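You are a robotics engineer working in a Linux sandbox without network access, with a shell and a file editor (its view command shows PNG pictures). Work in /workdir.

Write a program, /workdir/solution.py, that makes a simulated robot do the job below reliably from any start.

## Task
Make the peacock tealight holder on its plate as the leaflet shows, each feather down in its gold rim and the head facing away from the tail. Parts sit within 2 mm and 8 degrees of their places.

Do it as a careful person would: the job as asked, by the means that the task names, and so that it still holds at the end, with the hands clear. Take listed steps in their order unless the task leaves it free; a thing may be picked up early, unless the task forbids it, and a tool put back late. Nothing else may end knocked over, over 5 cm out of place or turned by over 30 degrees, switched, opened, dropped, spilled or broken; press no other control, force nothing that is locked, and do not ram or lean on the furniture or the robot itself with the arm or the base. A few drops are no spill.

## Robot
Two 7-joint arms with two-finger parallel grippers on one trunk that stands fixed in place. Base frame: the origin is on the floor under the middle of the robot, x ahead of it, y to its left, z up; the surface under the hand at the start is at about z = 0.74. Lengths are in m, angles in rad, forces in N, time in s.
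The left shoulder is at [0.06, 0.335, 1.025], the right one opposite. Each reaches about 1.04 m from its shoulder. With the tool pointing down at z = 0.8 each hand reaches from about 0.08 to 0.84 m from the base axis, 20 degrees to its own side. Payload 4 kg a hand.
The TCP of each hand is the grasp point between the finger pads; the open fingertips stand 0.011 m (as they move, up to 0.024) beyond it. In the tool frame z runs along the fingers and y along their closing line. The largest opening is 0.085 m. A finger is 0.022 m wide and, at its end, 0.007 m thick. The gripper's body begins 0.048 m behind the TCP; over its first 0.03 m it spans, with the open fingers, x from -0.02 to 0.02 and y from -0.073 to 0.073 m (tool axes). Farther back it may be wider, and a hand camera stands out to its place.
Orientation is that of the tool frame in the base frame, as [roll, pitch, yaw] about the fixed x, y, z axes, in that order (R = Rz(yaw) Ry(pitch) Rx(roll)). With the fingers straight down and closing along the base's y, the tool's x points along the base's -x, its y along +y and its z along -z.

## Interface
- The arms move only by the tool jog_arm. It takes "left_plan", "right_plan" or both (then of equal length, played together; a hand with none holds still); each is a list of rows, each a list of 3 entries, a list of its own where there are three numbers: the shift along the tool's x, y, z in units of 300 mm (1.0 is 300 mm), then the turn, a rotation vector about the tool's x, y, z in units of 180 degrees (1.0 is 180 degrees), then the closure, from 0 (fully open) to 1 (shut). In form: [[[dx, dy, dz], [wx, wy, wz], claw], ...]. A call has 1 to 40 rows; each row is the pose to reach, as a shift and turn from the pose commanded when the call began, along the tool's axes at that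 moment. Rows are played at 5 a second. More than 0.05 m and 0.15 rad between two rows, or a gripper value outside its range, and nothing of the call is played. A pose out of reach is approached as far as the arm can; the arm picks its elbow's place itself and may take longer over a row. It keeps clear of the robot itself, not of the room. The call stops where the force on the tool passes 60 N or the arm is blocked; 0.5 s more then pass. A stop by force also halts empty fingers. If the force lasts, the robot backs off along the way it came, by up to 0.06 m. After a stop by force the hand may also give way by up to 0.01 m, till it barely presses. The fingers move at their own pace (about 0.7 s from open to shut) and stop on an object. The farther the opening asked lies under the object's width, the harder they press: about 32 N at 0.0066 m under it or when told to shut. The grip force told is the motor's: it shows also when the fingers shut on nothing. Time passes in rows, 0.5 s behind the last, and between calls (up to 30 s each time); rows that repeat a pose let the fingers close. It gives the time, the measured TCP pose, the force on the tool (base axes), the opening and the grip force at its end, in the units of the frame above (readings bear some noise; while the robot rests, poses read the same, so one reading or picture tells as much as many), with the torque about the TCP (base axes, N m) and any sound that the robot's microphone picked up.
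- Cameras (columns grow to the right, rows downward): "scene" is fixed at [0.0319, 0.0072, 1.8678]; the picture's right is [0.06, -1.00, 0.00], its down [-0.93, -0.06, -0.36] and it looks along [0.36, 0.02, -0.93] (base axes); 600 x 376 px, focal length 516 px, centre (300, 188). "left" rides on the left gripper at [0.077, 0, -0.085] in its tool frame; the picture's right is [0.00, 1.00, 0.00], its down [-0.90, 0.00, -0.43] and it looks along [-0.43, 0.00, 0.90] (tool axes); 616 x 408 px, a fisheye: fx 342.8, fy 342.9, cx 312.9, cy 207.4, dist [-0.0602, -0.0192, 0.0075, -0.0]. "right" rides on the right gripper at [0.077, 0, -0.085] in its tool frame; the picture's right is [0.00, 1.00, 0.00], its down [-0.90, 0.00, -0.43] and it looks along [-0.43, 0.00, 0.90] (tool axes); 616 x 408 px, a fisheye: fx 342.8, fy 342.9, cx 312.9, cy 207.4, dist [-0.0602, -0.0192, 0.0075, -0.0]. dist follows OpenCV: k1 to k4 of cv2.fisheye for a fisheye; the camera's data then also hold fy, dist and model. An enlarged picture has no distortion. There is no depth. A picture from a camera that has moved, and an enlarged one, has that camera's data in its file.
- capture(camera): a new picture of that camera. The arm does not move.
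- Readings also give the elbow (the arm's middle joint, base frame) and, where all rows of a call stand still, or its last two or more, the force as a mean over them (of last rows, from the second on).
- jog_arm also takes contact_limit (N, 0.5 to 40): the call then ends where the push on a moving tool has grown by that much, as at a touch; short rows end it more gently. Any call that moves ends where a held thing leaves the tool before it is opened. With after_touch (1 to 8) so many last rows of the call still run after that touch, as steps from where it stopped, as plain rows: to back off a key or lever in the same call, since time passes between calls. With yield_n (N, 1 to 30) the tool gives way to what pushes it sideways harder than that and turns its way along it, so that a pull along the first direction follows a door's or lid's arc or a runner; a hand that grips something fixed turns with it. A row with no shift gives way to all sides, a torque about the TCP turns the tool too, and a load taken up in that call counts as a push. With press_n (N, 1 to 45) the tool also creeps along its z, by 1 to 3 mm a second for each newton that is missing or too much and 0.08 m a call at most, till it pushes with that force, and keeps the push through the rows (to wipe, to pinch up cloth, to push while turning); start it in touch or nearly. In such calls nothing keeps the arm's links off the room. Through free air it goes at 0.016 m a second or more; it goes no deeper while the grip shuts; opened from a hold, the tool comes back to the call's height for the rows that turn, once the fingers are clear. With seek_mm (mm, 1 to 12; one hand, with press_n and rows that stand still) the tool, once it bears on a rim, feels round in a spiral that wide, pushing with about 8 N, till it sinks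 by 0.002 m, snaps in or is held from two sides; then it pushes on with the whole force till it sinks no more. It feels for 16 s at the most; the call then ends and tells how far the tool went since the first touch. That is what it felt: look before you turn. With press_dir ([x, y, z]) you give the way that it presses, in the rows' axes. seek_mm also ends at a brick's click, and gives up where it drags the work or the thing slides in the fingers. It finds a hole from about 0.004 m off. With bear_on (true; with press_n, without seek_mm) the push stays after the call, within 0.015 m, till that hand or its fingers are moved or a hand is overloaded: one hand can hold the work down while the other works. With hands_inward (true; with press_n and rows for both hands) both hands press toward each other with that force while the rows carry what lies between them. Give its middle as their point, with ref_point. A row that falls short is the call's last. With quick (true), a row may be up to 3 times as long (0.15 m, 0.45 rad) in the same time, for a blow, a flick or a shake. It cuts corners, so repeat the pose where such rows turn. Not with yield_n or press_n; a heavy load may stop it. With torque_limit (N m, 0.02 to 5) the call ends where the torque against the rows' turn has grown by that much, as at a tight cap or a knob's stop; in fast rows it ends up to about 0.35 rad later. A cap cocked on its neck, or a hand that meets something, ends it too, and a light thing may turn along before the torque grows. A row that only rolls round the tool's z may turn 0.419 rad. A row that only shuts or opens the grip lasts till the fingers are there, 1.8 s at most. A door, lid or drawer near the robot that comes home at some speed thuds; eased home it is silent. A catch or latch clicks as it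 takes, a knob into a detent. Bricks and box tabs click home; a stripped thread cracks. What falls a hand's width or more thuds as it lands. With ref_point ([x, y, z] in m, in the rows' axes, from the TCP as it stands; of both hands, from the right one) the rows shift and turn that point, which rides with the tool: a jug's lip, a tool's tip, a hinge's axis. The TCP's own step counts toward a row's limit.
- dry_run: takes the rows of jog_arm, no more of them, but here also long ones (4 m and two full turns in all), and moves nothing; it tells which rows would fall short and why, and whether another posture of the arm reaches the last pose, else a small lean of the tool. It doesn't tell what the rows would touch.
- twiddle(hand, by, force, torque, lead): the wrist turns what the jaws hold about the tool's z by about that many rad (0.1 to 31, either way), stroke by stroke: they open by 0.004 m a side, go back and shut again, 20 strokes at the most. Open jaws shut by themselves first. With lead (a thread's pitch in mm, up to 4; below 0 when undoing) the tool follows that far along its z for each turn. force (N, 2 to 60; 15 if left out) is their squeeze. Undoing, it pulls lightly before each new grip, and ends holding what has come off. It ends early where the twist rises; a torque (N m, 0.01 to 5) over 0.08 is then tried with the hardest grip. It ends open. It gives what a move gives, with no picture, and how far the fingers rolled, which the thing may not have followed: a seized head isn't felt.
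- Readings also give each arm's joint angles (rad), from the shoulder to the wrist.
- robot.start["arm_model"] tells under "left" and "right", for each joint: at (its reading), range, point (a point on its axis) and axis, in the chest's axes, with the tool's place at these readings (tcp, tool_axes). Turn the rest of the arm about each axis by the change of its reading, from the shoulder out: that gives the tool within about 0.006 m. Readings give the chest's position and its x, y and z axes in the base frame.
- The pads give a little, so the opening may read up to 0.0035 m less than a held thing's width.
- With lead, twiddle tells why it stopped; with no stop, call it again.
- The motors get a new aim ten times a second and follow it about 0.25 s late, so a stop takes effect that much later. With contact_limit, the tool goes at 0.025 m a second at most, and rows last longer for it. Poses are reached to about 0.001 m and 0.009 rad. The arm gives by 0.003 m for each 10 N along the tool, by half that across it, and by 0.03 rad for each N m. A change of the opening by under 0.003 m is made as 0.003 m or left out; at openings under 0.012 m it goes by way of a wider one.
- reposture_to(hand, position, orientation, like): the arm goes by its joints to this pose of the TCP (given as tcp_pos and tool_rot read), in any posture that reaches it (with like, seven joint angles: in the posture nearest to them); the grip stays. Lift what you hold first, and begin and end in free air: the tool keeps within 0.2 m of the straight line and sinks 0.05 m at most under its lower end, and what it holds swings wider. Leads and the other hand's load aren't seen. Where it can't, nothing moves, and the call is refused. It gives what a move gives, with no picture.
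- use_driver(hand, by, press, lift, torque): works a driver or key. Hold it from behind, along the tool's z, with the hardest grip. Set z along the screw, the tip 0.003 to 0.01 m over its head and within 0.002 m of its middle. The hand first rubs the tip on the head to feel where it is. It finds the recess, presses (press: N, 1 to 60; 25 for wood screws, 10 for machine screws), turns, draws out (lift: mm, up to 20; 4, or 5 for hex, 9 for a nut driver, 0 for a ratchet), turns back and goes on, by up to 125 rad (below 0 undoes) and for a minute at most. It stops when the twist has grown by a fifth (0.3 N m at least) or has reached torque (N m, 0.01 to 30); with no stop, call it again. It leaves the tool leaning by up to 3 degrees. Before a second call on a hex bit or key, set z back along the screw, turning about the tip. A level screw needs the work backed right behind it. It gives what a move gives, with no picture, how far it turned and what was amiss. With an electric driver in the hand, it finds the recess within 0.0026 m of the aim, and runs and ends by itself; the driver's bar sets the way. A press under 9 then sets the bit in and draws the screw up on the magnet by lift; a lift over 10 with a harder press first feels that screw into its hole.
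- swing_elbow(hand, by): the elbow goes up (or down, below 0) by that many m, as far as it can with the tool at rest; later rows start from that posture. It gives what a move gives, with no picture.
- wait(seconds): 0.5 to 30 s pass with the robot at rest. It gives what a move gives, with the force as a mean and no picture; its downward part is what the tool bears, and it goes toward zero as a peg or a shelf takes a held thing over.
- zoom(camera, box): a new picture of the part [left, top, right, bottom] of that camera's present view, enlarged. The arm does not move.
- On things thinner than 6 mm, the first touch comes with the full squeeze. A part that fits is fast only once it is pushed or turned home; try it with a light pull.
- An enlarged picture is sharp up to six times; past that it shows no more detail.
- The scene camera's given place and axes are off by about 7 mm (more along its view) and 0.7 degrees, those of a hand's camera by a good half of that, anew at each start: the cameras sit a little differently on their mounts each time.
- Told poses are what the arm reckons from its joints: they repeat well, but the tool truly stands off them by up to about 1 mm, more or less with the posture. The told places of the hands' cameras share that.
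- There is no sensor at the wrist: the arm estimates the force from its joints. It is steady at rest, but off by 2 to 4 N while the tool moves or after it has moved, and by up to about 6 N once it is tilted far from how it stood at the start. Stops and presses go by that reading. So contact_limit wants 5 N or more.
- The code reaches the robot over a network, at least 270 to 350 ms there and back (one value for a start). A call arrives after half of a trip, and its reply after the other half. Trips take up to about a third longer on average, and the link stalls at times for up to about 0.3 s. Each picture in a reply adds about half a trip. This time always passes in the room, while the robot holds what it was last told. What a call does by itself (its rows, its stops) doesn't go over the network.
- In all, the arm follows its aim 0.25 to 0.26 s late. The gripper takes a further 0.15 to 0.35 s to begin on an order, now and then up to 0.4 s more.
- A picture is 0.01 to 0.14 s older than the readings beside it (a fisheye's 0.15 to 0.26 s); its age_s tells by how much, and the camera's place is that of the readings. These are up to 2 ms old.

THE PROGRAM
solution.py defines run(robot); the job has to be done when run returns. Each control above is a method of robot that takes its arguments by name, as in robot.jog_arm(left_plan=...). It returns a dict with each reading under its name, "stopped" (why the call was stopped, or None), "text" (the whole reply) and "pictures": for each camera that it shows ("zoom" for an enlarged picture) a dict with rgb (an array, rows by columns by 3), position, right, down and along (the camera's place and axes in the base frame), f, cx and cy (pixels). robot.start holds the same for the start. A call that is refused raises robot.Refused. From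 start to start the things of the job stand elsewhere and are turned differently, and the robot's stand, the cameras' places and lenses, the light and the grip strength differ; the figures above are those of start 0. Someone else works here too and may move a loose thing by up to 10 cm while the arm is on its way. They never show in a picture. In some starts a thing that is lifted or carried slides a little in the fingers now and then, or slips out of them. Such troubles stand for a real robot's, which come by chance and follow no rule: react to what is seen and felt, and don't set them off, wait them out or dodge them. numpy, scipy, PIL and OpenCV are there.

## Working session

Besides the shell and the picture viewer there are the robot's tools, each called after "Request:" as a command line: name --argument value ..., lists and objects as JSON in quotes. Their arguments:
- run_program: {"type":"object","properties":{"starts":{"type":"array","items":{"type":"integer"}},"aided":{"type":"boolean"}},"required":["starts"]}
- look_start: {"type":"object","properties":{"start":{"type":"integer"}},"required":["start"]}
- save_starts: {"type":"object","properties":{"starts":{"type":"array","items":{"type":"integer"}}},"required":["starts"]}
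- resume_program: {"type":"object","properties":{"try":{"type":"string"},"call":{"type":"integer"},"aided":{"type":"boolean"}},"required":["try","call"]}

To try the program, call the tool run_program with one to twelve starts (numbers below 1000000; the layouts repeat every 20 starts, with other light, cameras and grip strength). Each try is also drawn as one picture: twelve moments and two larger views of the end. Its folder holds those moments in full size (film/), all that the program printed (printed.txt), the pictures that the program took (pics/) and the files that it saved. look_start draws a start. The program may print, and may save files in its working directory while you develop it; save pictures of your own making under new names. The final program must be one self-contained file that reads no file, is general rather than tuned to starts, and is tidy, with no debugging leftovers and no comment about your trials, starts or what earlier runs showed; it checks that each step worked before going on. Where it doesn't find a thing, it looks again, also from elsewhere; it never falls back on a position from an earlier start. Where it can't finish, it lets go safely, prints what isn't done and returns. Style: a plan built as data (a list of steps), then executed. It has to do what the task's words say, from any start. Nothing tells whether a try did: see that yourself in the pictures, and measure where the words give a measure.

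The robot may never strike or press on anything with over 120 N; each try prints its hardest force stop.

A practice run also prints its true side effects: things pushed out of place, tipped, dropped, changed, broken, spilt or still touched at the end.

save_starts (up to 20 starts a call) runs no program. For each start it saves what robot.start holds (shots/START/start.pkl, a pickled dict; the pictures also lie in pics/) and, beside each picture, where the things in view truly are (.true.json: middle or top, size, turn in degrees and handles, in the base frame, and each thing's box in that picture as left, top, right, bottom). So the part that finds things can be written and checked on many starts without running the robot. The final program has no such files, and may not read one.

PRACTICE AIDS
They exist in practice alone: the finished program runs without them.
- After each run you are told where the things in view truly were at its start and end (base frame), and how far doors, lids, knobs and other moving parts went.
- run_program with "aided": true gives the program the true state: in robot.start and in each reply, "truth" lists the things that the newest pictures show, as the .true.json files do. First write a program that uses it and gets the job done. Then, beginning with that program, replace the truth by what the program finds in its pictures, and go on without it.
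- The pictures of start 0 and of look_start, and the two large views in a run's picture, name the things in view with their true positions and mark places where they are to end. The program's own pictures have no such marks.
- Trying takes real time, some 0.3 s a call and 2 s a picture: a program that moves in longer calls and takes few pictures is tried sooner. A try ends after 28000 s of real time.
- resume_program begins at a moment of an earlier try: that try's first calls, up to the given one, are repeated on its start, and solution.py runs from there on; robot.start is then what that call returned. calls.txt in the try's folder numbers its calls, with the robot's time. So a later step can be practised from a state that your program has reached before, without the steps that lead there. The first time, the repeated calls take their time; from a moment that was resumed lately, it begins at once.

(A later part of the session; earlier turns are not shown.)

View /workdir/pics/m.png

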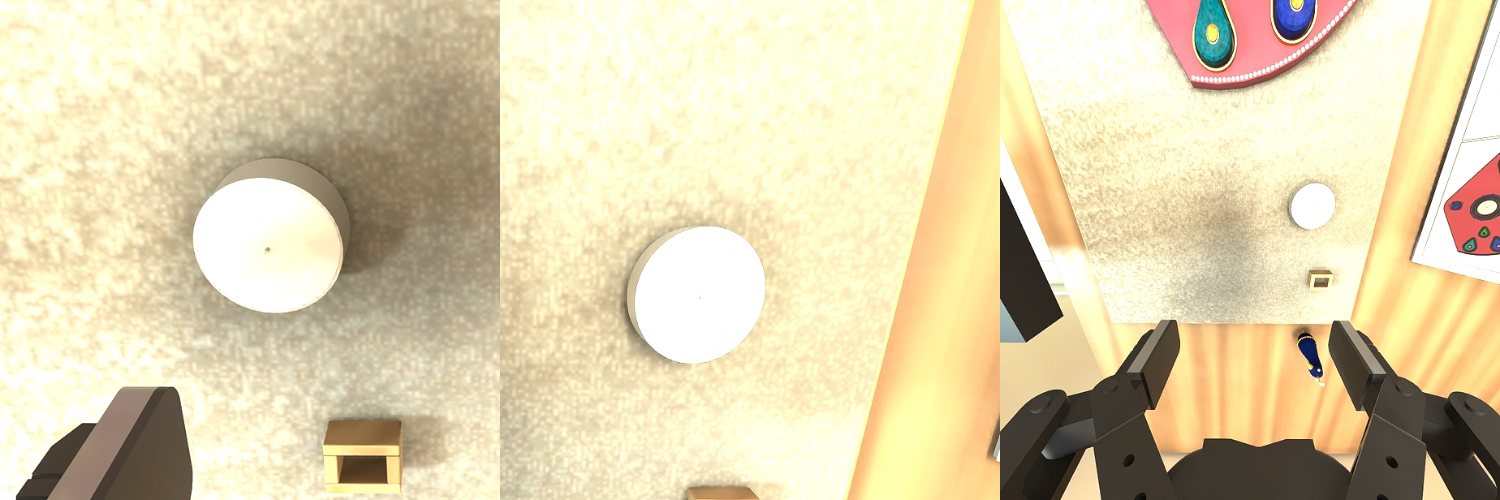

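```bash
cd /workdir/dev; grep -n -i "head" ../runs/028_start144/trace.txt | cut -c1-260 | head -20; python lg.py 028_start144 0 3 head | cut -c1-300; cat lg.py; cat ../src/20_shapes.py
```

```text
20:      peacock head [ 550.7 -464.   747. ] s0.80 n2
29:[  42    163] examine right peacock head [ 550.7 -464.   747. ] s0.80 n2 -> peacock head [ 541.2 -444.3  740.3   -0.    -0.   135.3] s0.75 n1 mid [ 539.  -442.1  780.7] TRUE peacock head [ 537. -441.  780.] yaw-135 tilt0 
305:      peacock head [ 541.2 -444.3  740.3   -0.    -0.   135.3] s0.75 n6
335:      peacock head [ 541.2 -444.3  740.3   -0.    -0.   135.3] s0.75 n11
345:      peacock head [ 541.2 -444.3  740.3   -0.    -0.   135.3] s0.75 n16
356:      peacock head [ 541.2 -444.3  740.3   -0.    -0.   135.3] s0.75 n21
368:      peacock head [ 541.2 -444.3  740.3   -0.    -0.   135.3] s0.75 n26
379:      peacock head [ 541.2 -444.3  740.3   -0.    -0.   135.3] s0.75 n31
389:      peacock head [ 541.2 -444.3  740.3   -0.    -0.   135.3] s0.75 n36
400:      peacock head [ 541.2 -444.3  740.3   -0.    -0.   135.3] s0.75 n41
409:      peacock head [ 541.2 -444.3  740.3   -0.    -0.   135.3] s0.75 n46
421:      peacock head [ 541.2 -444.3  740.3   -0.    -0.   135.3] s0.75 n50
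434:      peacock head [ 541.2 -444.3  740.3   -0.    -0.   135.3] s0.75 n55
447:      peacock head [ 541.2 -444.3  740.3   -0.    -0.   135.3] s0.75 n60
457:      peacock head [ 541.2 -444.3  740.3   -0.    -0.   135.3] s0.75 n65
468:      peacock head [ 541.2 -444.3  740.3   -0.    -0.   135.3] s0.75 n70
480:      peacock head [ 541.2 -444.3  740.3   -0.    -0.   135.3] s0.75 n75
491:      peacock head [ 541.2 -444.3  740.3   -0.    -0.   135.3] s0.75 n80
501:      peacock head [ 541.2 -444.3  740.3   -0.    -0.   135.3] s0.75 n85
515:      peacock head [ 541.2 -444.3  740.3   -0.    -0.   135.3] s0.75 n90
0 jog_ l 2r o85.3 [ 502.8  205.8 1089.9] w85.1 g 0.1 [1.2, 1.9, 0.2]  (array([ 537., -441.,  780.]), 0, -135.0)
1 jog_ r 3r o85.3 [ 522.6 -146.6 1090.2] w85.1 g 0.1 [0.4, 2.0, -2.7]  (array([ 537., -441.,  780.]), 0, -135.0)
2 repo r  [ 330.  -519.9 1089.8] w85.1 g 0.0 [-0.2, 1.4, -0.7]  (array([ 537., -441.,  780.]), 0, -135.0)
"""lg.py run from to [word]: calls with the readings of the arm at work and the truth of a named thing"""
import sys; from replay import *
np.set_printoptions(precision=1,suppress=True,linewidth=200)
L=Replay(sys.argv[1]).log; side='right'
for i in range(int(sys.argv[2]),int(sys.argv[3])):
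    n,k,r=L[i]
    side=k.get('hand') or k.get('camera') or ('left' if 'left_plan' in k else 'right')
    if isinstance(r,str): print(i,n,'REFUSED'); continue
    if side+'_tcp_pos' not in r: continue
    rows=k.get(side+'_plan'); ts=r.get('truth') or []; ts=ts['things'] if isinstance(ts,dict) else ts
    p=np.array(r[side+'_tcp_pos'])
    t=min([t for t in ts if len(sys.argv)>4 and sys.argv[4] in t['name']],key=lambda t:np.linalg.norm(t['centre']-p),default=None)
    print(i,n[:4],side[0],f'{len(rows)}r o{(1-rows[-1][2])*85.3:.1f}' if rows else '',p*1e3,'w%.1f'%(r[side+'_gripper_width']*1e3),'g',r.get(side+'_gripper_force'),r[side+'_wrist_force'],(r['stopped'] or '')[:45],t and (np.array(t['centre'])*1e3,t['tilt'],t['yaw']) or '')
# ---------------------------------------------------------------- shapes

def around(points, flat):
    """Evenly spaced points, with their tangents, along those points that make the hull of a flat image of them."""
    corners = points[cv2.convexHull(flat.astype(np.float32), returnPoints=False)[:, 0]]
    sides = np.roll(corners, -1, 0) - corners
    ends = np.cumsum(np.linalg.norm(sides, axis=1))
    stops = np.arange(0.4 * MM, ends[-1], 0.8 * MM)
    side = np.searchsorted(ends, stops)
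    return corners[side] + sides[side] - unit(sides[side]) * (ends[side] - stops)[:, None], unit(sides[side])


class Solid:
    """A union of convex pieces, seen by its silhouette."""

    def __init__(self, *pieces):
        self.pieces = pieces
        self.points = np.vstack(pieces)

    def outline(self, view, T):
        """Points of the silhouette with a tangent and an outward direction, in the solid's frame."""
        cover = view.cover([moved(T, piece) for piece in self.pieces])
        found = []
        for piece in self.pieces:
            points, tangents = around(piece, view.project(moved(T, piece)))
            found.append(np.stack([points, tangents, points - piece.mean(0)]))
        points, tangents, outward = np.concatenate(found, 1)
        pixels, normals = view.across(T, points, tangents, outward)
        free = ~sample(cover, pixels + 2.0 * normals)
        return points[free], tangents[free], outward[free]


class Edges:
    """Sharp edges; with walls, only those whose wall faces away from the camera are used."""

    def __init__(self, points, tangents, outward, walls):
        self.points, self.tangents, self.outward, self.walls = points, tangents, outward, walls

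    def outline(self, view, T):
        away = ((self.points - moved(inv(T), view.eye)) * self.outward).sum(1) > 2 * MM
        used = away | (not self.walls)
        return self.points[used], self.tangents[used], self.outward[used]


@dataclass
class Sunk:
    """A shape of which only what stands above a level can be seen."""
    shape: Solid
    level: float

    def outline(self, view, T):
        outline = self.shape.outline(view, T)
        return [values[moved(T, outline[0])[:, 2] > self.level] for values in outline]


@dataclass
class Squeezed:
    """A soft shape, pressed by a matrix that works in its own frame."""
    shape: Solid
    matrix: np.ndarray

    def outline(self, view, T):
        points, tangents, outward = self.shape.outline(view, T @ self.matrix)
        return moved(self.matrix, points), tangents, outward


def teardrop(radius, tip_radius, length, z, n=32):
    return np.vstack([circle(radius, z, 0, n), circle(tip_radius, z, length, n)])


def feather_shape(radius, length):
    """Origin under the gem, x toward the tip, z through the gem."""
    layers = ((0.7, 0.0), (0.0, 0.9), (0.0, 10.3), (1.35, 11.8))
    return Solid(np.vstack([teardrop(radius - cut, 2.5 - cut, length, z) for cut, z in layers]) * MM)


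def feather_face(radius, length):
    """The edges of a feather's top and of its gem."""
    loops = (teardrop(radius, 2.5, length, 10.3) * MM, circle(0.355 * radius, 11.9) * MM)
    points, tangents = np.concatenate([around(loop, loop[:, :2]) for loop in loops], 1)
    return Edges(points, tangents, np.cross(tangents, UP), walls=False)


def bangle_shape():
    section = ((30.0, 0), (31.1, 2.5), (31.1, 7.5), (30.0, 10), (27.3, 10), (26.6, 8.7), (26.6, 1.3), (27.3, 0))
    cuts = np.stack([circle(r, z, n=40) for r, z in section], 1) * MM
    return Solid(*[np.vstack([cuts[i - 1], cuts[i]]) for i in range(len(cuts))])


def cylinder(radius, height, n=48):
    return np.vstack([circle(radius, 0, n=n), circle(radius, height, n=n)]) * MM


def head_shape():
    """The blue body; origin under the tenon, x toward the beak."""
    sections = ((0.0, 12.6, 9.0, 0), (0.7, 23.8, 11.0, 1), (-0.1, 32.3, 9.3, -11), (-3.1, 44.5, 6.2, -8),
                (-4.1, 55.3, 5.7, 7), (-1.1, 64.4, 5.7, 40), (5.1, 67.4, 4.7, 84), (8.9, 65.3, 3.7, 128))
    cuts = [moved(shift(x, 0, z) @ turn("y", lean * DEG), circle(r, n=20)) * MM for x, z, r, lean in sections]
    return Solid(*[np.vstack(pair) for pair in zip(cuts, cuts[1:])])


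def annulus(outer, inner, z):
    outward = circle(1.0, n=120)
    return Edges(np.vstack([outward * radius + UP * z for radius in (outer, inner)]) * MM,
                 np.cross(UP, np.vstack([outward, outward])), np.vstack([outward, -outward]), walls=False)


def drum(radius, height):
    """The whole top edge of a cylinder, and the side of its foot that faces the camera."""
    ring = circle(1.0, n=100)
    outward = np.vstack([ring, -ring, -ring])
    return Edges(np.vstack([circle(radius, z, n=100) for z in (height, height, 0.3)]) * MM, np.cross(UP, outward), outward, walls=True)


@dataclass(frozen=True)
class Hold:
    """A way to pinch a part: the closing line, the width across it, and the line along which the pads bear."""
    axis: np.ndarray
    width: float
    line: np.ndarray
    cost: float = 0.0
    fussy: float = 0.0      # the cost of each degree by which the tool comes at it from off that line


def hold(angle, width, low, high, cost=0.0, x=0.0, y=0.0):
    """A hold from the side through the point x, y; the closing line is turned by angle from the part's y."""
    heights = np.arange(low, high + 0.1)
    return Hold(turn("z", angle * DEG)[:3, 1], width * MM, lattice((x,), (y,), heights) * MM, cost)


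@dataclass(frozen=True, eq=False)
class Kind:
    """One sort of part."""
    name: str
    form: str               # "feather", "round" or "head"
    colour: str
    shape: Solid            # what a camera sees in that colour
    body: np.ndarray        # points whose hull is the whole part
    holds: tuple = ()
    detail: tuple = None    # edges and their colour, where these show better than the silhouette
    gaps: tuple = (3.5 * MM, 2 * MM)    # left between each open pad and the part, with much and with little room
    is_ring: bool = False
    face: Edges = None      # edges that show it exactly from above, wherever it lies

    @cached_property
    def middle(self):
        return (self.body.min(0) + self.body.max(0)) / 2

    @cached_property
    def radius(self):
        return float(np.linalg.norm(self.body - self.middle, axis=1).max())

    @property
    def outline(self):
        return self.detail or (self.shape, self.colour)

    @property
    def pieces(self):
        """Convex pieces that cover the whole part."""
        return self.shape.pieces if self.is_ring else [self.body]


def feather(name, colour, radius, length):
    shape = feather_shape(radius, length)
    holds = [hold(angle, 2 * radius, 1, 10, abs(angle) / 15) for angle in (0, -10, 10, -19, 19)]
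    holds.append(hold(90, radius + length + 2.5, 1, 10, 5.0, x=(length + 2.5 - radius) / 2))
    for way in (np.array([-0.45, side * 0.89, 0]) for side in (1, -1)):
        line = (way * np.arange(-radius, radius)[:, None] + UP * 6) * MM
        holds.append(Hold(UP, 12.5 * MM, line, 2.0, fussy=0.5))
    return Kind(name, "feather", colour, shape, shape.points, tuple(holds), face=feather_face(radius, length))


def bangle(name, colour):
    holds = tuple(hold(angle, 62.4, 1, 9) for angle in range(0, 180, 15))
    return Kind(name, "round", colour, bangle_shape(), cylinder(31, 10), holds, gaps=(4 * MM, 2.5 * MM), is_ring=True)


def round_part(name, colour, shape, radius, height, detail=None):
    holds = tuple(hold(angle, 2 * radius, 1, height - 1) for angle in range(0, 180, 15))
    return Kind(name, "round", colour, shape, cylinder(radius, height), holds, detail)


GREEN = feather("small green feather", "green", 8.0, 12.9)
TEAL = feather("large teal feather", "teal", 12.0, 20.9)
BLUE = feather("large blue feather", "blue", 12.0, 20.9)
PURPLE_BANGLE = bangle("purple bangle", "purple")
GOLD_BANGLE = bangle("gold bangle", "gold")
CUP = round_part("candle cup", "gold", Solid(np.vstack([circle(r, z, n=48) for r, z in ((21.4, 0), (22.2, 1.2), (22.3, 20.5))]) * MM),
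                 22.4, 20.5, (annulus(22.3, 20.4, 20.5), "shine"))
TEALIGHT = round_part("tealight", "white", Solid(circle(18.8, 15.6, n=48) * MM), 19, 16, (drum(19, 16), "any"))
TENON = lattice((-6.5, 6.5), (-4.5, 4.5), (0, 12.6)) * MM
CREST = np.array([(-6, 0, 79), (0.6, 0, 81), (7, 0, 79), (16.5, 0, 62)]) * MM
HEAD = Kind("peacock head", "head", "blue", head_shape(), np.vstack([head_shape().points, TENON, CREST]),
            tuple(hold(angle, 22, 19, 29, abs(angle) / 45, x=0.6) for angle in range(-75, 91, 15)), gaps=(9 * MM, 3.5 * MM))
STAND = Kind("wooden stand", "round", "wood", None, cylinder(15, 12))
PARTS = (GREEN, TEAL, BLUE, PURPLE_BANGLE, GOLD_BANGLE, CUP, TEALIGHT, HEAD)

# The plate's frame: origin on its top under the post's axis, x toward the tail.
PLATE_THICKNESS, MAT_THICKNESS = 12 * MM, 11 * MM
RIM_TOP, POST_TOP, SOCKET_TOP = 3 * MM, 30 * MM, 11.1 * MM
POST_FLOOR, CUP_FLOOR, CUP_HEIGHT = 20.7 * MM, 14.3 * MM, 20.5 * MM
POST = cylinder(26, 30)
INNER_RIMS = [turn("z", a * DEG) @ shift(66 * MM) @ turn("z", np.pi) for a in (-76, -38, 0, 38, 76)]
OUTER_RIMS = [turn("z", a * DEG) @ shift(104 * MM) @ turn("z", np.pi) for a in range(-90, 91, 30)]
RIMS = [(T, 9.5 * MM, 12.9 * MM) for T in INNER_RIMS] + [(T, 13.5 * MM, 20.9 * MM) for T in OUTER_RIMS]
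RIM_WALL = 1.45 * MM
SOCKET = shift(-62 * MM) @ turn("z", np.pi)
SOCKET_HOLE, SOCKET_WALL = np.array([7.5, 5.5]) * MM, 3.7 * MM


def plate_outline():
    arc = np.linspace(-98, 98, 40) * DEG
    return np.vstack([125 * np.c_[np.cos(arc), np.sin(arc), 0 * arc], circle(20, 0, -70)]) * MM


def plate_fittings():
    """The gold rims, the post and the socket as convex bodies."""
    rims = [moved(T, np.vstack([teardrop(r + RIM_WALL, 4 * MM + RIM_WALL, length, z) for z in (0, RIM_TOP)]))
            for T, r, length in RIMS]
    x, y = SOCKET_HOLE + SOCKET_WALL
    return rims + [POST, moved(SOCKET, lattice((-x, x), (-y, y), (0, SOCKET_TOP)))]


def plate_edges():
    """The top edges of the gold rims, the post and the socket."""
    points, outward = [], []
    for T, radius, length in RIMS:
        taper = np.arcsin((radius - 4 * MM) / length)
        normals = circle(1.0, n=int(radius / MM * 3))
        tip = (normals[:, :1] > np.sin(taper))
        wall = np.where(tip, normals * 4 * MM + (length, 0, 0), normals * radius)
        for side, share in product((1, -1), np.linspace(0.1, 0.9, int(length / MM / 2.2))):
            normal = np.array([np.sin(taper), side * np.cos(taper), 0])
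            normals = np.vstack([normals, normal])
            wall = np.vstack([wall, normal * (radius + (4 * MM - radius) * share) + (length * share, 0, 0)])
        points += [moved(T, wall + normals * out + UP * RIM_TOP) for out in (0, RIM_WALL)]
        outward += [sign * normals @ T[:3, :3].T for sign in (-1, 1)]
    points.append(circle(25 * MM, POST_TOP, n=72))
    outward.append(circle(1.0, n=72))
    for (wall, sign), axis, side in product(((0, -1), (SOCKET_WALL, 1)), (0, 1), (1, -1)):
        along = np.eye(3)[1 - axis] * (SOCKET_HOLE[1 - axis] + wall) * np.linspace(-0.8, 0.8, 12)[:, None]
        normal = np.eye(3)[axis] * side
        points.append(moved(SOCKET, along + normal * (SOCKET_HOLE[axis] + wall) + UP * SOCKET_TOP))
        outward.append(np.tile(sign * SOCKET[:3, :3] @ normal, (12, 1)))
    outward = np.vstack(outward)
    return Edges(np.vstack(points), np.cross(UP, outward), outward, walls=True)


PLATE_OUTLINE, PLATE_FITTINGS, PLATE_EDGES = plate_outline(), plate_fittings(), plate_edges()

# The gripper, in the tool frame.
FULL_OPENING, PAD_HALF_WIDTH, PAD_THICKNESS = 0.0853, 11 * MM, 7.5 * MM


def fingertip(opening):
    """How far the fingertips stand beyond the TCP; they swing on links as they close."""
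    link, spread = 0.05715, 0.037
    return 0.0107 + np.sqrt(link ** 2 - (spread - (FULL_OPENING - opening) / 2) ** 2) - np.sqrt(link ** 2 - spread ** 2)


def gripper_bodies(opening):
    """Convex bodies that cover the fingers, their links and the palm."""
    tip, bodies = fingertip(opening), [lattice((-0.022, 0.022), (-0.05, 0.05), (-0.046, -0.085))]
    pad = ((11, 0, 0), (11, 7.5, 0), (8, 14, 11), (8, 16, 38), (11, 0, 38))
    link = ((12, -2, 36), (15, 33, 38), (15, 35, 55), (20, -12, 50))
    for side in (1, -1):
        pad_points, link_points = (np.array([(s * x * MM, side * (opening / 2 + y * MM), tip - back * MM)
                                             for x, y, back in corners for s in (1, -1)]) for corners in (pad, link))
        root = lattice((-0.02, 0.02), (side * 0.005, side * 0.073), (-0.08,))
        bodies += [pad_points, np.vstack([link_points, root])]
    return bodies


def pad_edges(opening):
    """The inner edges and the ends of the pads that the hand camera sees against the room."""
    tip, x = fingertip(opening), PAD_HALF_WIDTH
    share = np.linspace(0, 1, 16)[:, None]
    lines = []
    for side in (1, -1):
        y = side * (opening / 2 - 0.2 * MM)
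        lines += [((-x, y, tip - 5 * MM), (-x, y, tip - 30 * MM), (0, -side, 0)),
                  ((-7 * MM, y, tip), (7 * MM, y, tip), (0, 0, 1)),
                  ((x - 1.2 * MM, y + side * 1.5 * MM, tip - 0.6 * MM), (x - 1.2 * MM, y + side * 5.5 * MM, tip - 0.6 * MM), (0, 0, 1))]
    a, b, out = (np.array(column, float)[:, None] for column in zip(*lines))
    return Edges(*[v.reshape(-1, 3) for v in (a + (b - a) * share, unit(b - a) + 0 * share, out + 0 * share)], walls=False)


def finger_points(width, gap):
    """Points on the fingers' ends, from where they stand gap off a part to where they have closed on it."""
    tip, points = fingertip(width), []
    for back, half, thickness in ((0, 9, 7.5), (2.5, 11, 7.5), (7, 11, 8), (11, 10, 14), (18, 11, 14), (26, 11, 15)):
        xs = np.linspace(-half, half, 6 if back < 1 else 2) * MM
        ys = width / 2 + np.linspace(0.7 * MM, gap + thickness * MM, 4)
        points.append(lattice(xs, np.r_[ys, -ys], (tip - back * MM,)))
    return np.vstack(points)


def hand_points(opening):
    """Points on the rest of the gripper, its camera, the box across from that, and the wrist, with a margin."""
    tip, links = fingertip(opening), opening / 2 + np.array([0, 12, 24, 34]) * MM
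    points = [lattice((-0.015, 0, 0.015), np.r_[links, -links], (tip - 0.038, tip - 0.052)),
              lattice((-0.02, 0, 0.02), np.linspace(-0.07, 0.07, 11), (-0.062, -0.078)),
              lattice((-0.02, 0, 0.02), np.linspace(-0.036, 0.036, 7), (-0.046,)),
              lattice(np.linspace(0.05, 0.098, 5), (-0.022, -0.007, 0.007, 0.022), (-0.074, -0.09, -0.11)),
              lattice((-0.03, -0.042, -0.054), (-0.017, -0.006, 0.006, 0.017), (-0.081, -0.094, -0.107, -0.12)),
              lattice((0.055, 0.08), np.linspace(-0.048, 0.048, 7), (-0.135, -0.16))]
    rings = ((0.04, 0.095), (0.04, 0.115), (0.05, 0.14), (0.05, 0.18), (0.05, 0.22), (0.055, 0.26), (0.065, 0.31), (0.065, 0.35))
    return np.vstack(points + [circle(radius, -back, n=20) for radius, back in rings])
```

```bash
cd /workdir/dev; cat ../src/35_fit.py ../src/55_route.py; cat ed.py
```

```text
# ---------------------------------------------------------------- fitting shapes to pictures

FREE = (0.05, 0.05, 0.05, 1.0, 1.0, 1.0)
SLIDING = (0.02, 0.02, 1e-5, 1e-4, 1e-4, 0.2)


@dataclass
class Fit:
    pose: np.ndarray
    support: float = 0.0        # the share of the expected outline that was found
    expected: int = 0           # how many of its points should have been in view
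    information: np.ndarray = None


def find_edges(view, colour, pixels, normals, reach, exact):
    """How far along each normal, in pixels, the colour ends (or any colour changes most), and how sharply.

    With exact, the edge is then set on the steepest change of the picture itself.
    """
    step = 0.75
    width = int(np.clip(reach / 3, 2, 1.4 * MM / view.cell + 2) / step)
    count = int(reach / step) + width + 4
    offsets = np.arange(-count, count + 1) * step
    lines = (pixels[:, None] + normals[:, None] * offsets[:, None]).astype(np.float32)

    def profile(layer):
        return cv2.remap(layer, lines, None, cv2.INTER_LINEAR, borderMode=cv2.BORDER_REPLICATE)

    def peak(values, width):
        sums = np.cumsum(values, 1)
        drop = (2 * sums[:, width:-width] - sums[:, :-2 * width] - sums[:, 2 * width:]) / width
        drop = np.linalg.norm(drop, axis=2) if drop.ndim > 2 else drop
        at = offsets[width:-width] + step / 2
        best = (drop * np.exp(-0.6 * (at / reach) ** 2) * (np.abs(at) <= reach))[:, 1:-1].argmax(1) + 1
        before, top, after = (drop[np.arange(len(drop)), best + k] for k in (-1, 0, 1))
        return at[best] + step * np.clip((before - after) / np.minimum(2 * (before - 2 * top + after), -1e-6), -1, 1), top

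    found, sharpness = peak(profile(view.map(colour)), width)
    if exact:
        rgb = profile(view.rgb)
        inside, outside = (rgb[:, np.abs(offsets - side * 2.5) < 1.6].mean(1) for side in (-1, 1))
        found = peak((rgb * unit(inside - outside)[:, None]).sum(2), 2)[0]
    return found, sharpness


def stiffness_of(give, axes):
    """The spring that holds a pose, from how far it may give along and about the axes."""
    both = np.kron(np.eye(2), axes)
    return both @ np.diag(1 / np.square(give)) @ both.T


def settle(points, normals, levels, T, start, stiffness, slack):
    """Moves T so that its points come onto their planes (normal . x = level); outliers are ignored."""
    for _ in range(5):
        gaps = (moved(T, points) * normals).sum(1) - levels
        local = normals @ T[:3, :3]
        jacobian = np.c_[local, np.cross(points, local)]
        weights = 1 / (1 + (gaps / slack) ** 2) ** 1.5 / (2 * slack) ** 2
        information = (jacobian.T * weights) @ jacobian
        pull = (jacobian.T * weights) @ gaps + stiffness @ untwist(inv(start) @ T)
        T = T @ twist(-np.linalg.solve(information + stiffness, pull))
    return T, (moved(T, points) * normals).sum(1) - levels, information


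def align(model, colour, views, start, reach, give=FREE, blind=None, exact=True, axes=np.eye(3)):
    """Fits a model's outline to the edges in the views, searching within reach of the pose start.

    give is how far the pose may stray along and about the axes; blind(view) masks what is hidden.
    """
    stiffness = stiffness_of(give, start[:3, :3].T @ axes)
    T, finest = start, max(0.4 * MM, 2 * max(view.cell for view in views))
    masks = [blind(view) if blind else None for view in views]
    reaches = [reach] + list(np.geomspace(reach, finest, max(int(np.log(reach / finest) / 0.45), 0) + 2)) + [finest]
    for stage, reach in enumerate(reaches):
        points, normals, levels, expected = [], [], [], 0
        for view, mask in zip(views, masks):
            outline = model.outline(view, T)
            pixels, across = view.across(T, *outline)
            shown = view.contains(pixels, 5) & (True if mask is None else ~sample(mask, pixels))
            if not shown.any():
                continue
            pixels, across = pixels[shown], across[shown]
            offsets, sharpness = find_edges(view, colour, pixels, across, reach / view.cell,
                                            exact and stage >= len(reaches) - 2)
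            edge, clear = pixels + across * offsets[:, None], sharpness > 0.12
            planes = unit(np.cross(view.rays(edge), view.rays(edge + across[:, ::-1] * (1, -1))))[clear]
            points.append(outline[0][shown][clear])
            normals.append(planes)
            levels.append(planes @ view.eye)
            expected += len(pixels)
        if sum(map(len, points)) < 15:
            return Fit(start, 0.0, expected)
        T, gaps, information = settle(np.vstack(points), np.vstack(normals), np.concatenate(levels),
                                      T, start, stiffness, 0.4 * reach)
    return Fit(T, (np.abs(gaps) < 0.75 * finest).sum() / expected, expected, information)


def best_of(fits):
    return max(fits, key=lambda fit: fit.support)


def orientations(form):
    """Rotations spread over all that look different for this form of part."""
    count = 600 if form == "round" else 200
    z = 1 - 2 * np.arange(count) / count
    around = np.arange(count) * 2.39996
    ups = np.c_[np.sqrt(1 - z ** 2) * np.cos(around), np.sqrt(1 - z ** 2) * np.sin(around), z]
    tilts = [rotation_onto(UP, up) for up in ups if form == "head" or up[2] > -0.05]
    yaws = [0.0] if form == "round" else np.arange(0, 360, 15) * DEG
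    return np.array([tilt @ spin(UP * yaw) for tilt in tilts for yaw in yaws], np.float32)


ORIENTATIONS = {form: orientations(form) for form in ("feather", "round", "head")}


def poses_within(kind, views, contours):
    """The poses, best first, in which the part fills the hulls of its patches in two or more views."""
    normals, levels = [], []
    directions = circle(1.0, n=28)[:, :2]
    for view, contour in zip(views, contours):
        edge = directions * ((contour @ directions.T).max(0)[:, None] + 0.5)
        planes = unit(np.cross(view.rays(edge), view.rays(edge + directions[:, ::-1] * (1, -1))))
        planes *= np.sign(((view.rays(edge + directions) - view.rays(edge)) * planes).sum(1))[:, None]
        normals.append(planes)
        levels.append(planes @ view.eye)
    normals, levels = np.vstack(normals), np.concatenate(levels)
    points, rotations = kind.shape.points, ORIENTATIONS[kind.form]
    corners = points[ConvexHull(points, qhull_options="QJ").vertices].astype(np.float32)
    turned = normals.astype(np.float32) @ rotations
    room = levels - np.concatenate([(chunk @ corners.T).max(2) for chunk in np.array_split(turned, 24)])
    places = room @ np.linalg.pinv(normals).T
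    misfit = np.abs(room - places @ normals.T).mean(1)
    results, damping = [], stiffness_of([0.02] * 3 + [0.2] * 3, np.eye(3))
    for _ in range(6):
        best = misfit.argmin()
        T = pose(Rotation.from_matrix(rotations[best]).as_matrix(), places[best])
        for slack in (3, 2, 1.5, 1, 1, 0.7):
            touching = corners[(normals @ T[:3, :3] @ corners.T).argmax(1)].astype(float)
            T, gaps, _ = settle(touching, normals, levels, T, T, damping, slack * MM)
        results.append((float(np.minimum(np.abs(gaps), 3 * MM).mean()), T))
        misfit[(rotations * rotations[best]).sum((1, 2)) > 1 + 2 * np.cos(35 * DEG)] = np.inf
    return sorted(results, key=lambda result: result[0])


def calibrate(lens, plate_views, finger_view, plate):
    """Finds the camera's mount from views of the plate and of the fingers; returns the plate's pose and the misfit."""
    jitter = np.diag(np.square([0.3 * MM] * 3 + [0.001] * 3))
    offsets = sorted(lattice(*[np.arange(-2, 3) * 7 * MM] * 3), key=span)

    def sighting(model, colour, view, start, reach, **options):
        """The model's pose in the camera's frame, and the weight that it deserves."""
        fit = Fit(start)
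        for offset in offsets:
            if fit.support < 0.85:
                fit = best_of([fit, align(model, colour, [view], start @ shift(*offset), reach, **options)])
        if fit.support < 0.65:
            raise Trouble("the plate or the fingers were not seen clearly")
        covariance = np.linalg.inv(6 * fit.information + np.eye(6)) + jitter
        return inv(view.camera) @ fit.pose, np.linalg.cholesky(np.linalg.inv(covariance)).T

    def unpack(x):
        return twist(x[:6]), plate @ shift(*x[6:9]) @ turn("z", x[9])

    def residuals(x):
        mount, place = unpack(x)
        return np.concatenate([weight @ untwist(inv(place) @ told @ mount @ seen) for told, seen, weight in plates]
                              + [weight @ untwist(CAMERA @ mount @ seen) for seen, weight in pads] + [x[:6] / 0.008])

    for reach, finger_views in ((7 * MM, []), (3.5 * MM, [finger_view]), (2 * MM, [finger_view])):
        plates = [(view.told, *sighting(PLATE_EDGES, "shine", view, plate, reach, blind=View.gripper, exact=False))
                  for view in plate_views]
        pads = [sighting(pad_edges(view.opening), "dark", view, view.tool, reach, give=[0.01] * 6) for view in finger_views]
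        solution = least_squares(residuals, np.zeros(10), x_scale=1e-3)
        lens.mount, plate = unpack(solution.x)
    return plate, float(np.abs(solution.fun).max())


# ---------------------------------------------------------------- ways through the air

NEAR, WIDE, FAR = 1 * MM, 7 * MM, 18 * MM       # margins for the fingers, the rest of the hand, and travel
HEADROOM = 15 * MM


def legs(chain, start, goal, depth=0):
    """Splits a move by the joints till it keeps near the straight line; gives its stops and the poses passed."""
    count = int(np.abs(goal - start).max() / 0.04) + 5
    passed = np.array([chain.forward(joints)[0] for joints in np.linspace(start, goal, count)])
    ends = passed[[0, -1], :3, 3]
    strays = np.linalg.norm(passed[:, :3, 3] - np.linspace(*ends, count), axis=1).max() > 0.14
    if not strays and passed[:, 2, 3].min() > ends[:, 2].min() - 0.015:
        return [goal], passed
    middle = chain.converge((start + goal) / 2, pose(passed[count // 2, :3, :3], ends.mean(0)))
    if depth > 2 or middle is None or not chain.allows(middle, -0.03):
        return None
    halves = [legs(chain, start, middle, depth + 1), legs(chain, middle, goal, depth + 1)]
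    return None if None in halves else (halves[0][0] + halves[1][0], np.concatenate([halves[0][1], halves[1][1]]))


def swept(poses, points):
    return np.einsum("nij,pj->npi", poses[:, :3, :3], points) + poses[:, None, :3, 3]


def exits(arm, T, joints, relief):
    """Poses in free air that lie a straight glide from T, each with its distance and posture."""
    points, found = arm.extent(), []
    home = unit((arm.chain.shoulder - T[:3, 3]) * (1, 1, 0))
    least = min(relief.gap(moved(T, points), WIDE), 5 * MM) - 1 * MM
    room = min(arm.chain.room(joints), 0) - 0.025
    ways = np.roll(unit(np.array([UP, UP + home, UP + (1, 0, 0), UP - home, 0.3 * UP + home])), -arm.snags, 0)
    for distance in (0.0, 0.02, 0.045, 0.08, 0.13, 0.2, 0.29):
        for way in ways:
            glide = np.array([pose(None, way * part) @ T for part in np.linspace(0, distance, int(distance / 0.01) + 1)])
            if relief.gap(moved(glide[-1], points), FAR) < HEADROOM or relief.gap(swept(glide, points), WIDE).min() < least:
                continue
            posture = arm.chain.converge(joints, glide[-1]) if distance else joints
            if not distance or posture is not None and arm.chain.allows(posture, room) and np.abs(posture - joints).max() < 1.3:
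                found.append((distance, glide[-1], posture))
                break
    return found


def route(arm, goal, relief):
    """The lowest clear way to a pose: a list of poses, each with its posture, or with None for a glide."""
    posture = arm.chain.solve(goal)
    if posture is None:
        raise Trouble(f"a pose is out of the {arm.side} arm's reach")
    pairs = product(exits(arm, arm.aim, arm.joints, relief), exits(arm, goal, posture, relief))
    for (rise, start, first), (fall, end, last) in sorted(pairs, key=lambda pair: pair[0][0] + pair[1][0]):
        way = legs(arm.chain, first, last)
        if way and relief.gap(swept(way[1], arm.extent()), FAR).min() > HEADROOM - 5 * MM:
            hops = [(arm.chain.forward(joints)[0], joints) for joints in way[0][:-1]] + [(end, last)]
            return [(start, None)] * (rise > 0) + hops + [(goal, None)] * (fall > 0)
    raise Trouble(f"no clear way was found for the {arm.side} arm")


def swings(step):
    """Turns about the vertical, the smallest first."""
    return np.array(sorted(range(step - 180, 181, step), key=abs)) * DEG


def handiest(arm, options):
    """Of lists of poses, the first in reach without a long turn of the wrist, else the first in reach, else None."""
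    fallback = None
    for poses in options:
        if all(map(arm.chain.reaches, poses)):
            if abs(arm.chain.solve(poses[0])[6] - arm.joints[6]) < 2.2:
                return poses
            fallback = fallback or poses
    return fallback


def viewpoint(point, side, tilt, slant, distance):
    """The tool's pose from which its camera sees the point, slanting off the tool's axis toward its x and y."""
    rotation = (tool_down((0, 0, 0), side) @ turn("y", tilt))[:3, :3]
    return pose(rotation, point + rotation @ (distance * unit(np.r_[slant, -1.0]) - CAMERA[:3, 3]))


def viewpoints(arm, point, slants, distance, relief, side=None, tilts=(0.0, 0.3, -0.3, 0.6, -0.6)):
    """One clear pose for each slant, with the camera as near as may be to a side (or to where it is); else None."""
    points, wanted = arm.extent(), heading(arm.aim[:3, 0]) if side is None else side
    for tilt in tilts:
        options = ([viewpoint(point, wanted + swing, tilt, slant, distance) for slant in slants] for swing in swings(30))
        options = (poses for poses in options if all(relief.gap(moved(T, points), FAR) > HEADROOM for T in poses))
        poses = handiest(arm, options) if side is None else next(filter(None, (handiest(arm, [o]) for o in options)), None)
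        if poses:
            return poses
    return None


def sub(path, a, b, n=1):
    path='/workdir/src/'+path.removesuffix('.py')+'.py'
    s=open(path).read(); assert s.count(a)>=1,(path,a); open(path,'w').write(s.replace(a,b) if n==0 else s.replace(a,b,n))
def block(path, start, end, new):
    """replace from the line starting with `start` up to (not incl.) `end` (None: end of file)"""
    path='/workdir/src/'+path.removesuffix('.py')+'.py'
    s=open(path).read(); i=s.index(start); j=len(s) if end is None else s.index(end,i+len(start)); open(path,'w').write(s[:i]+new+s[j:])
```

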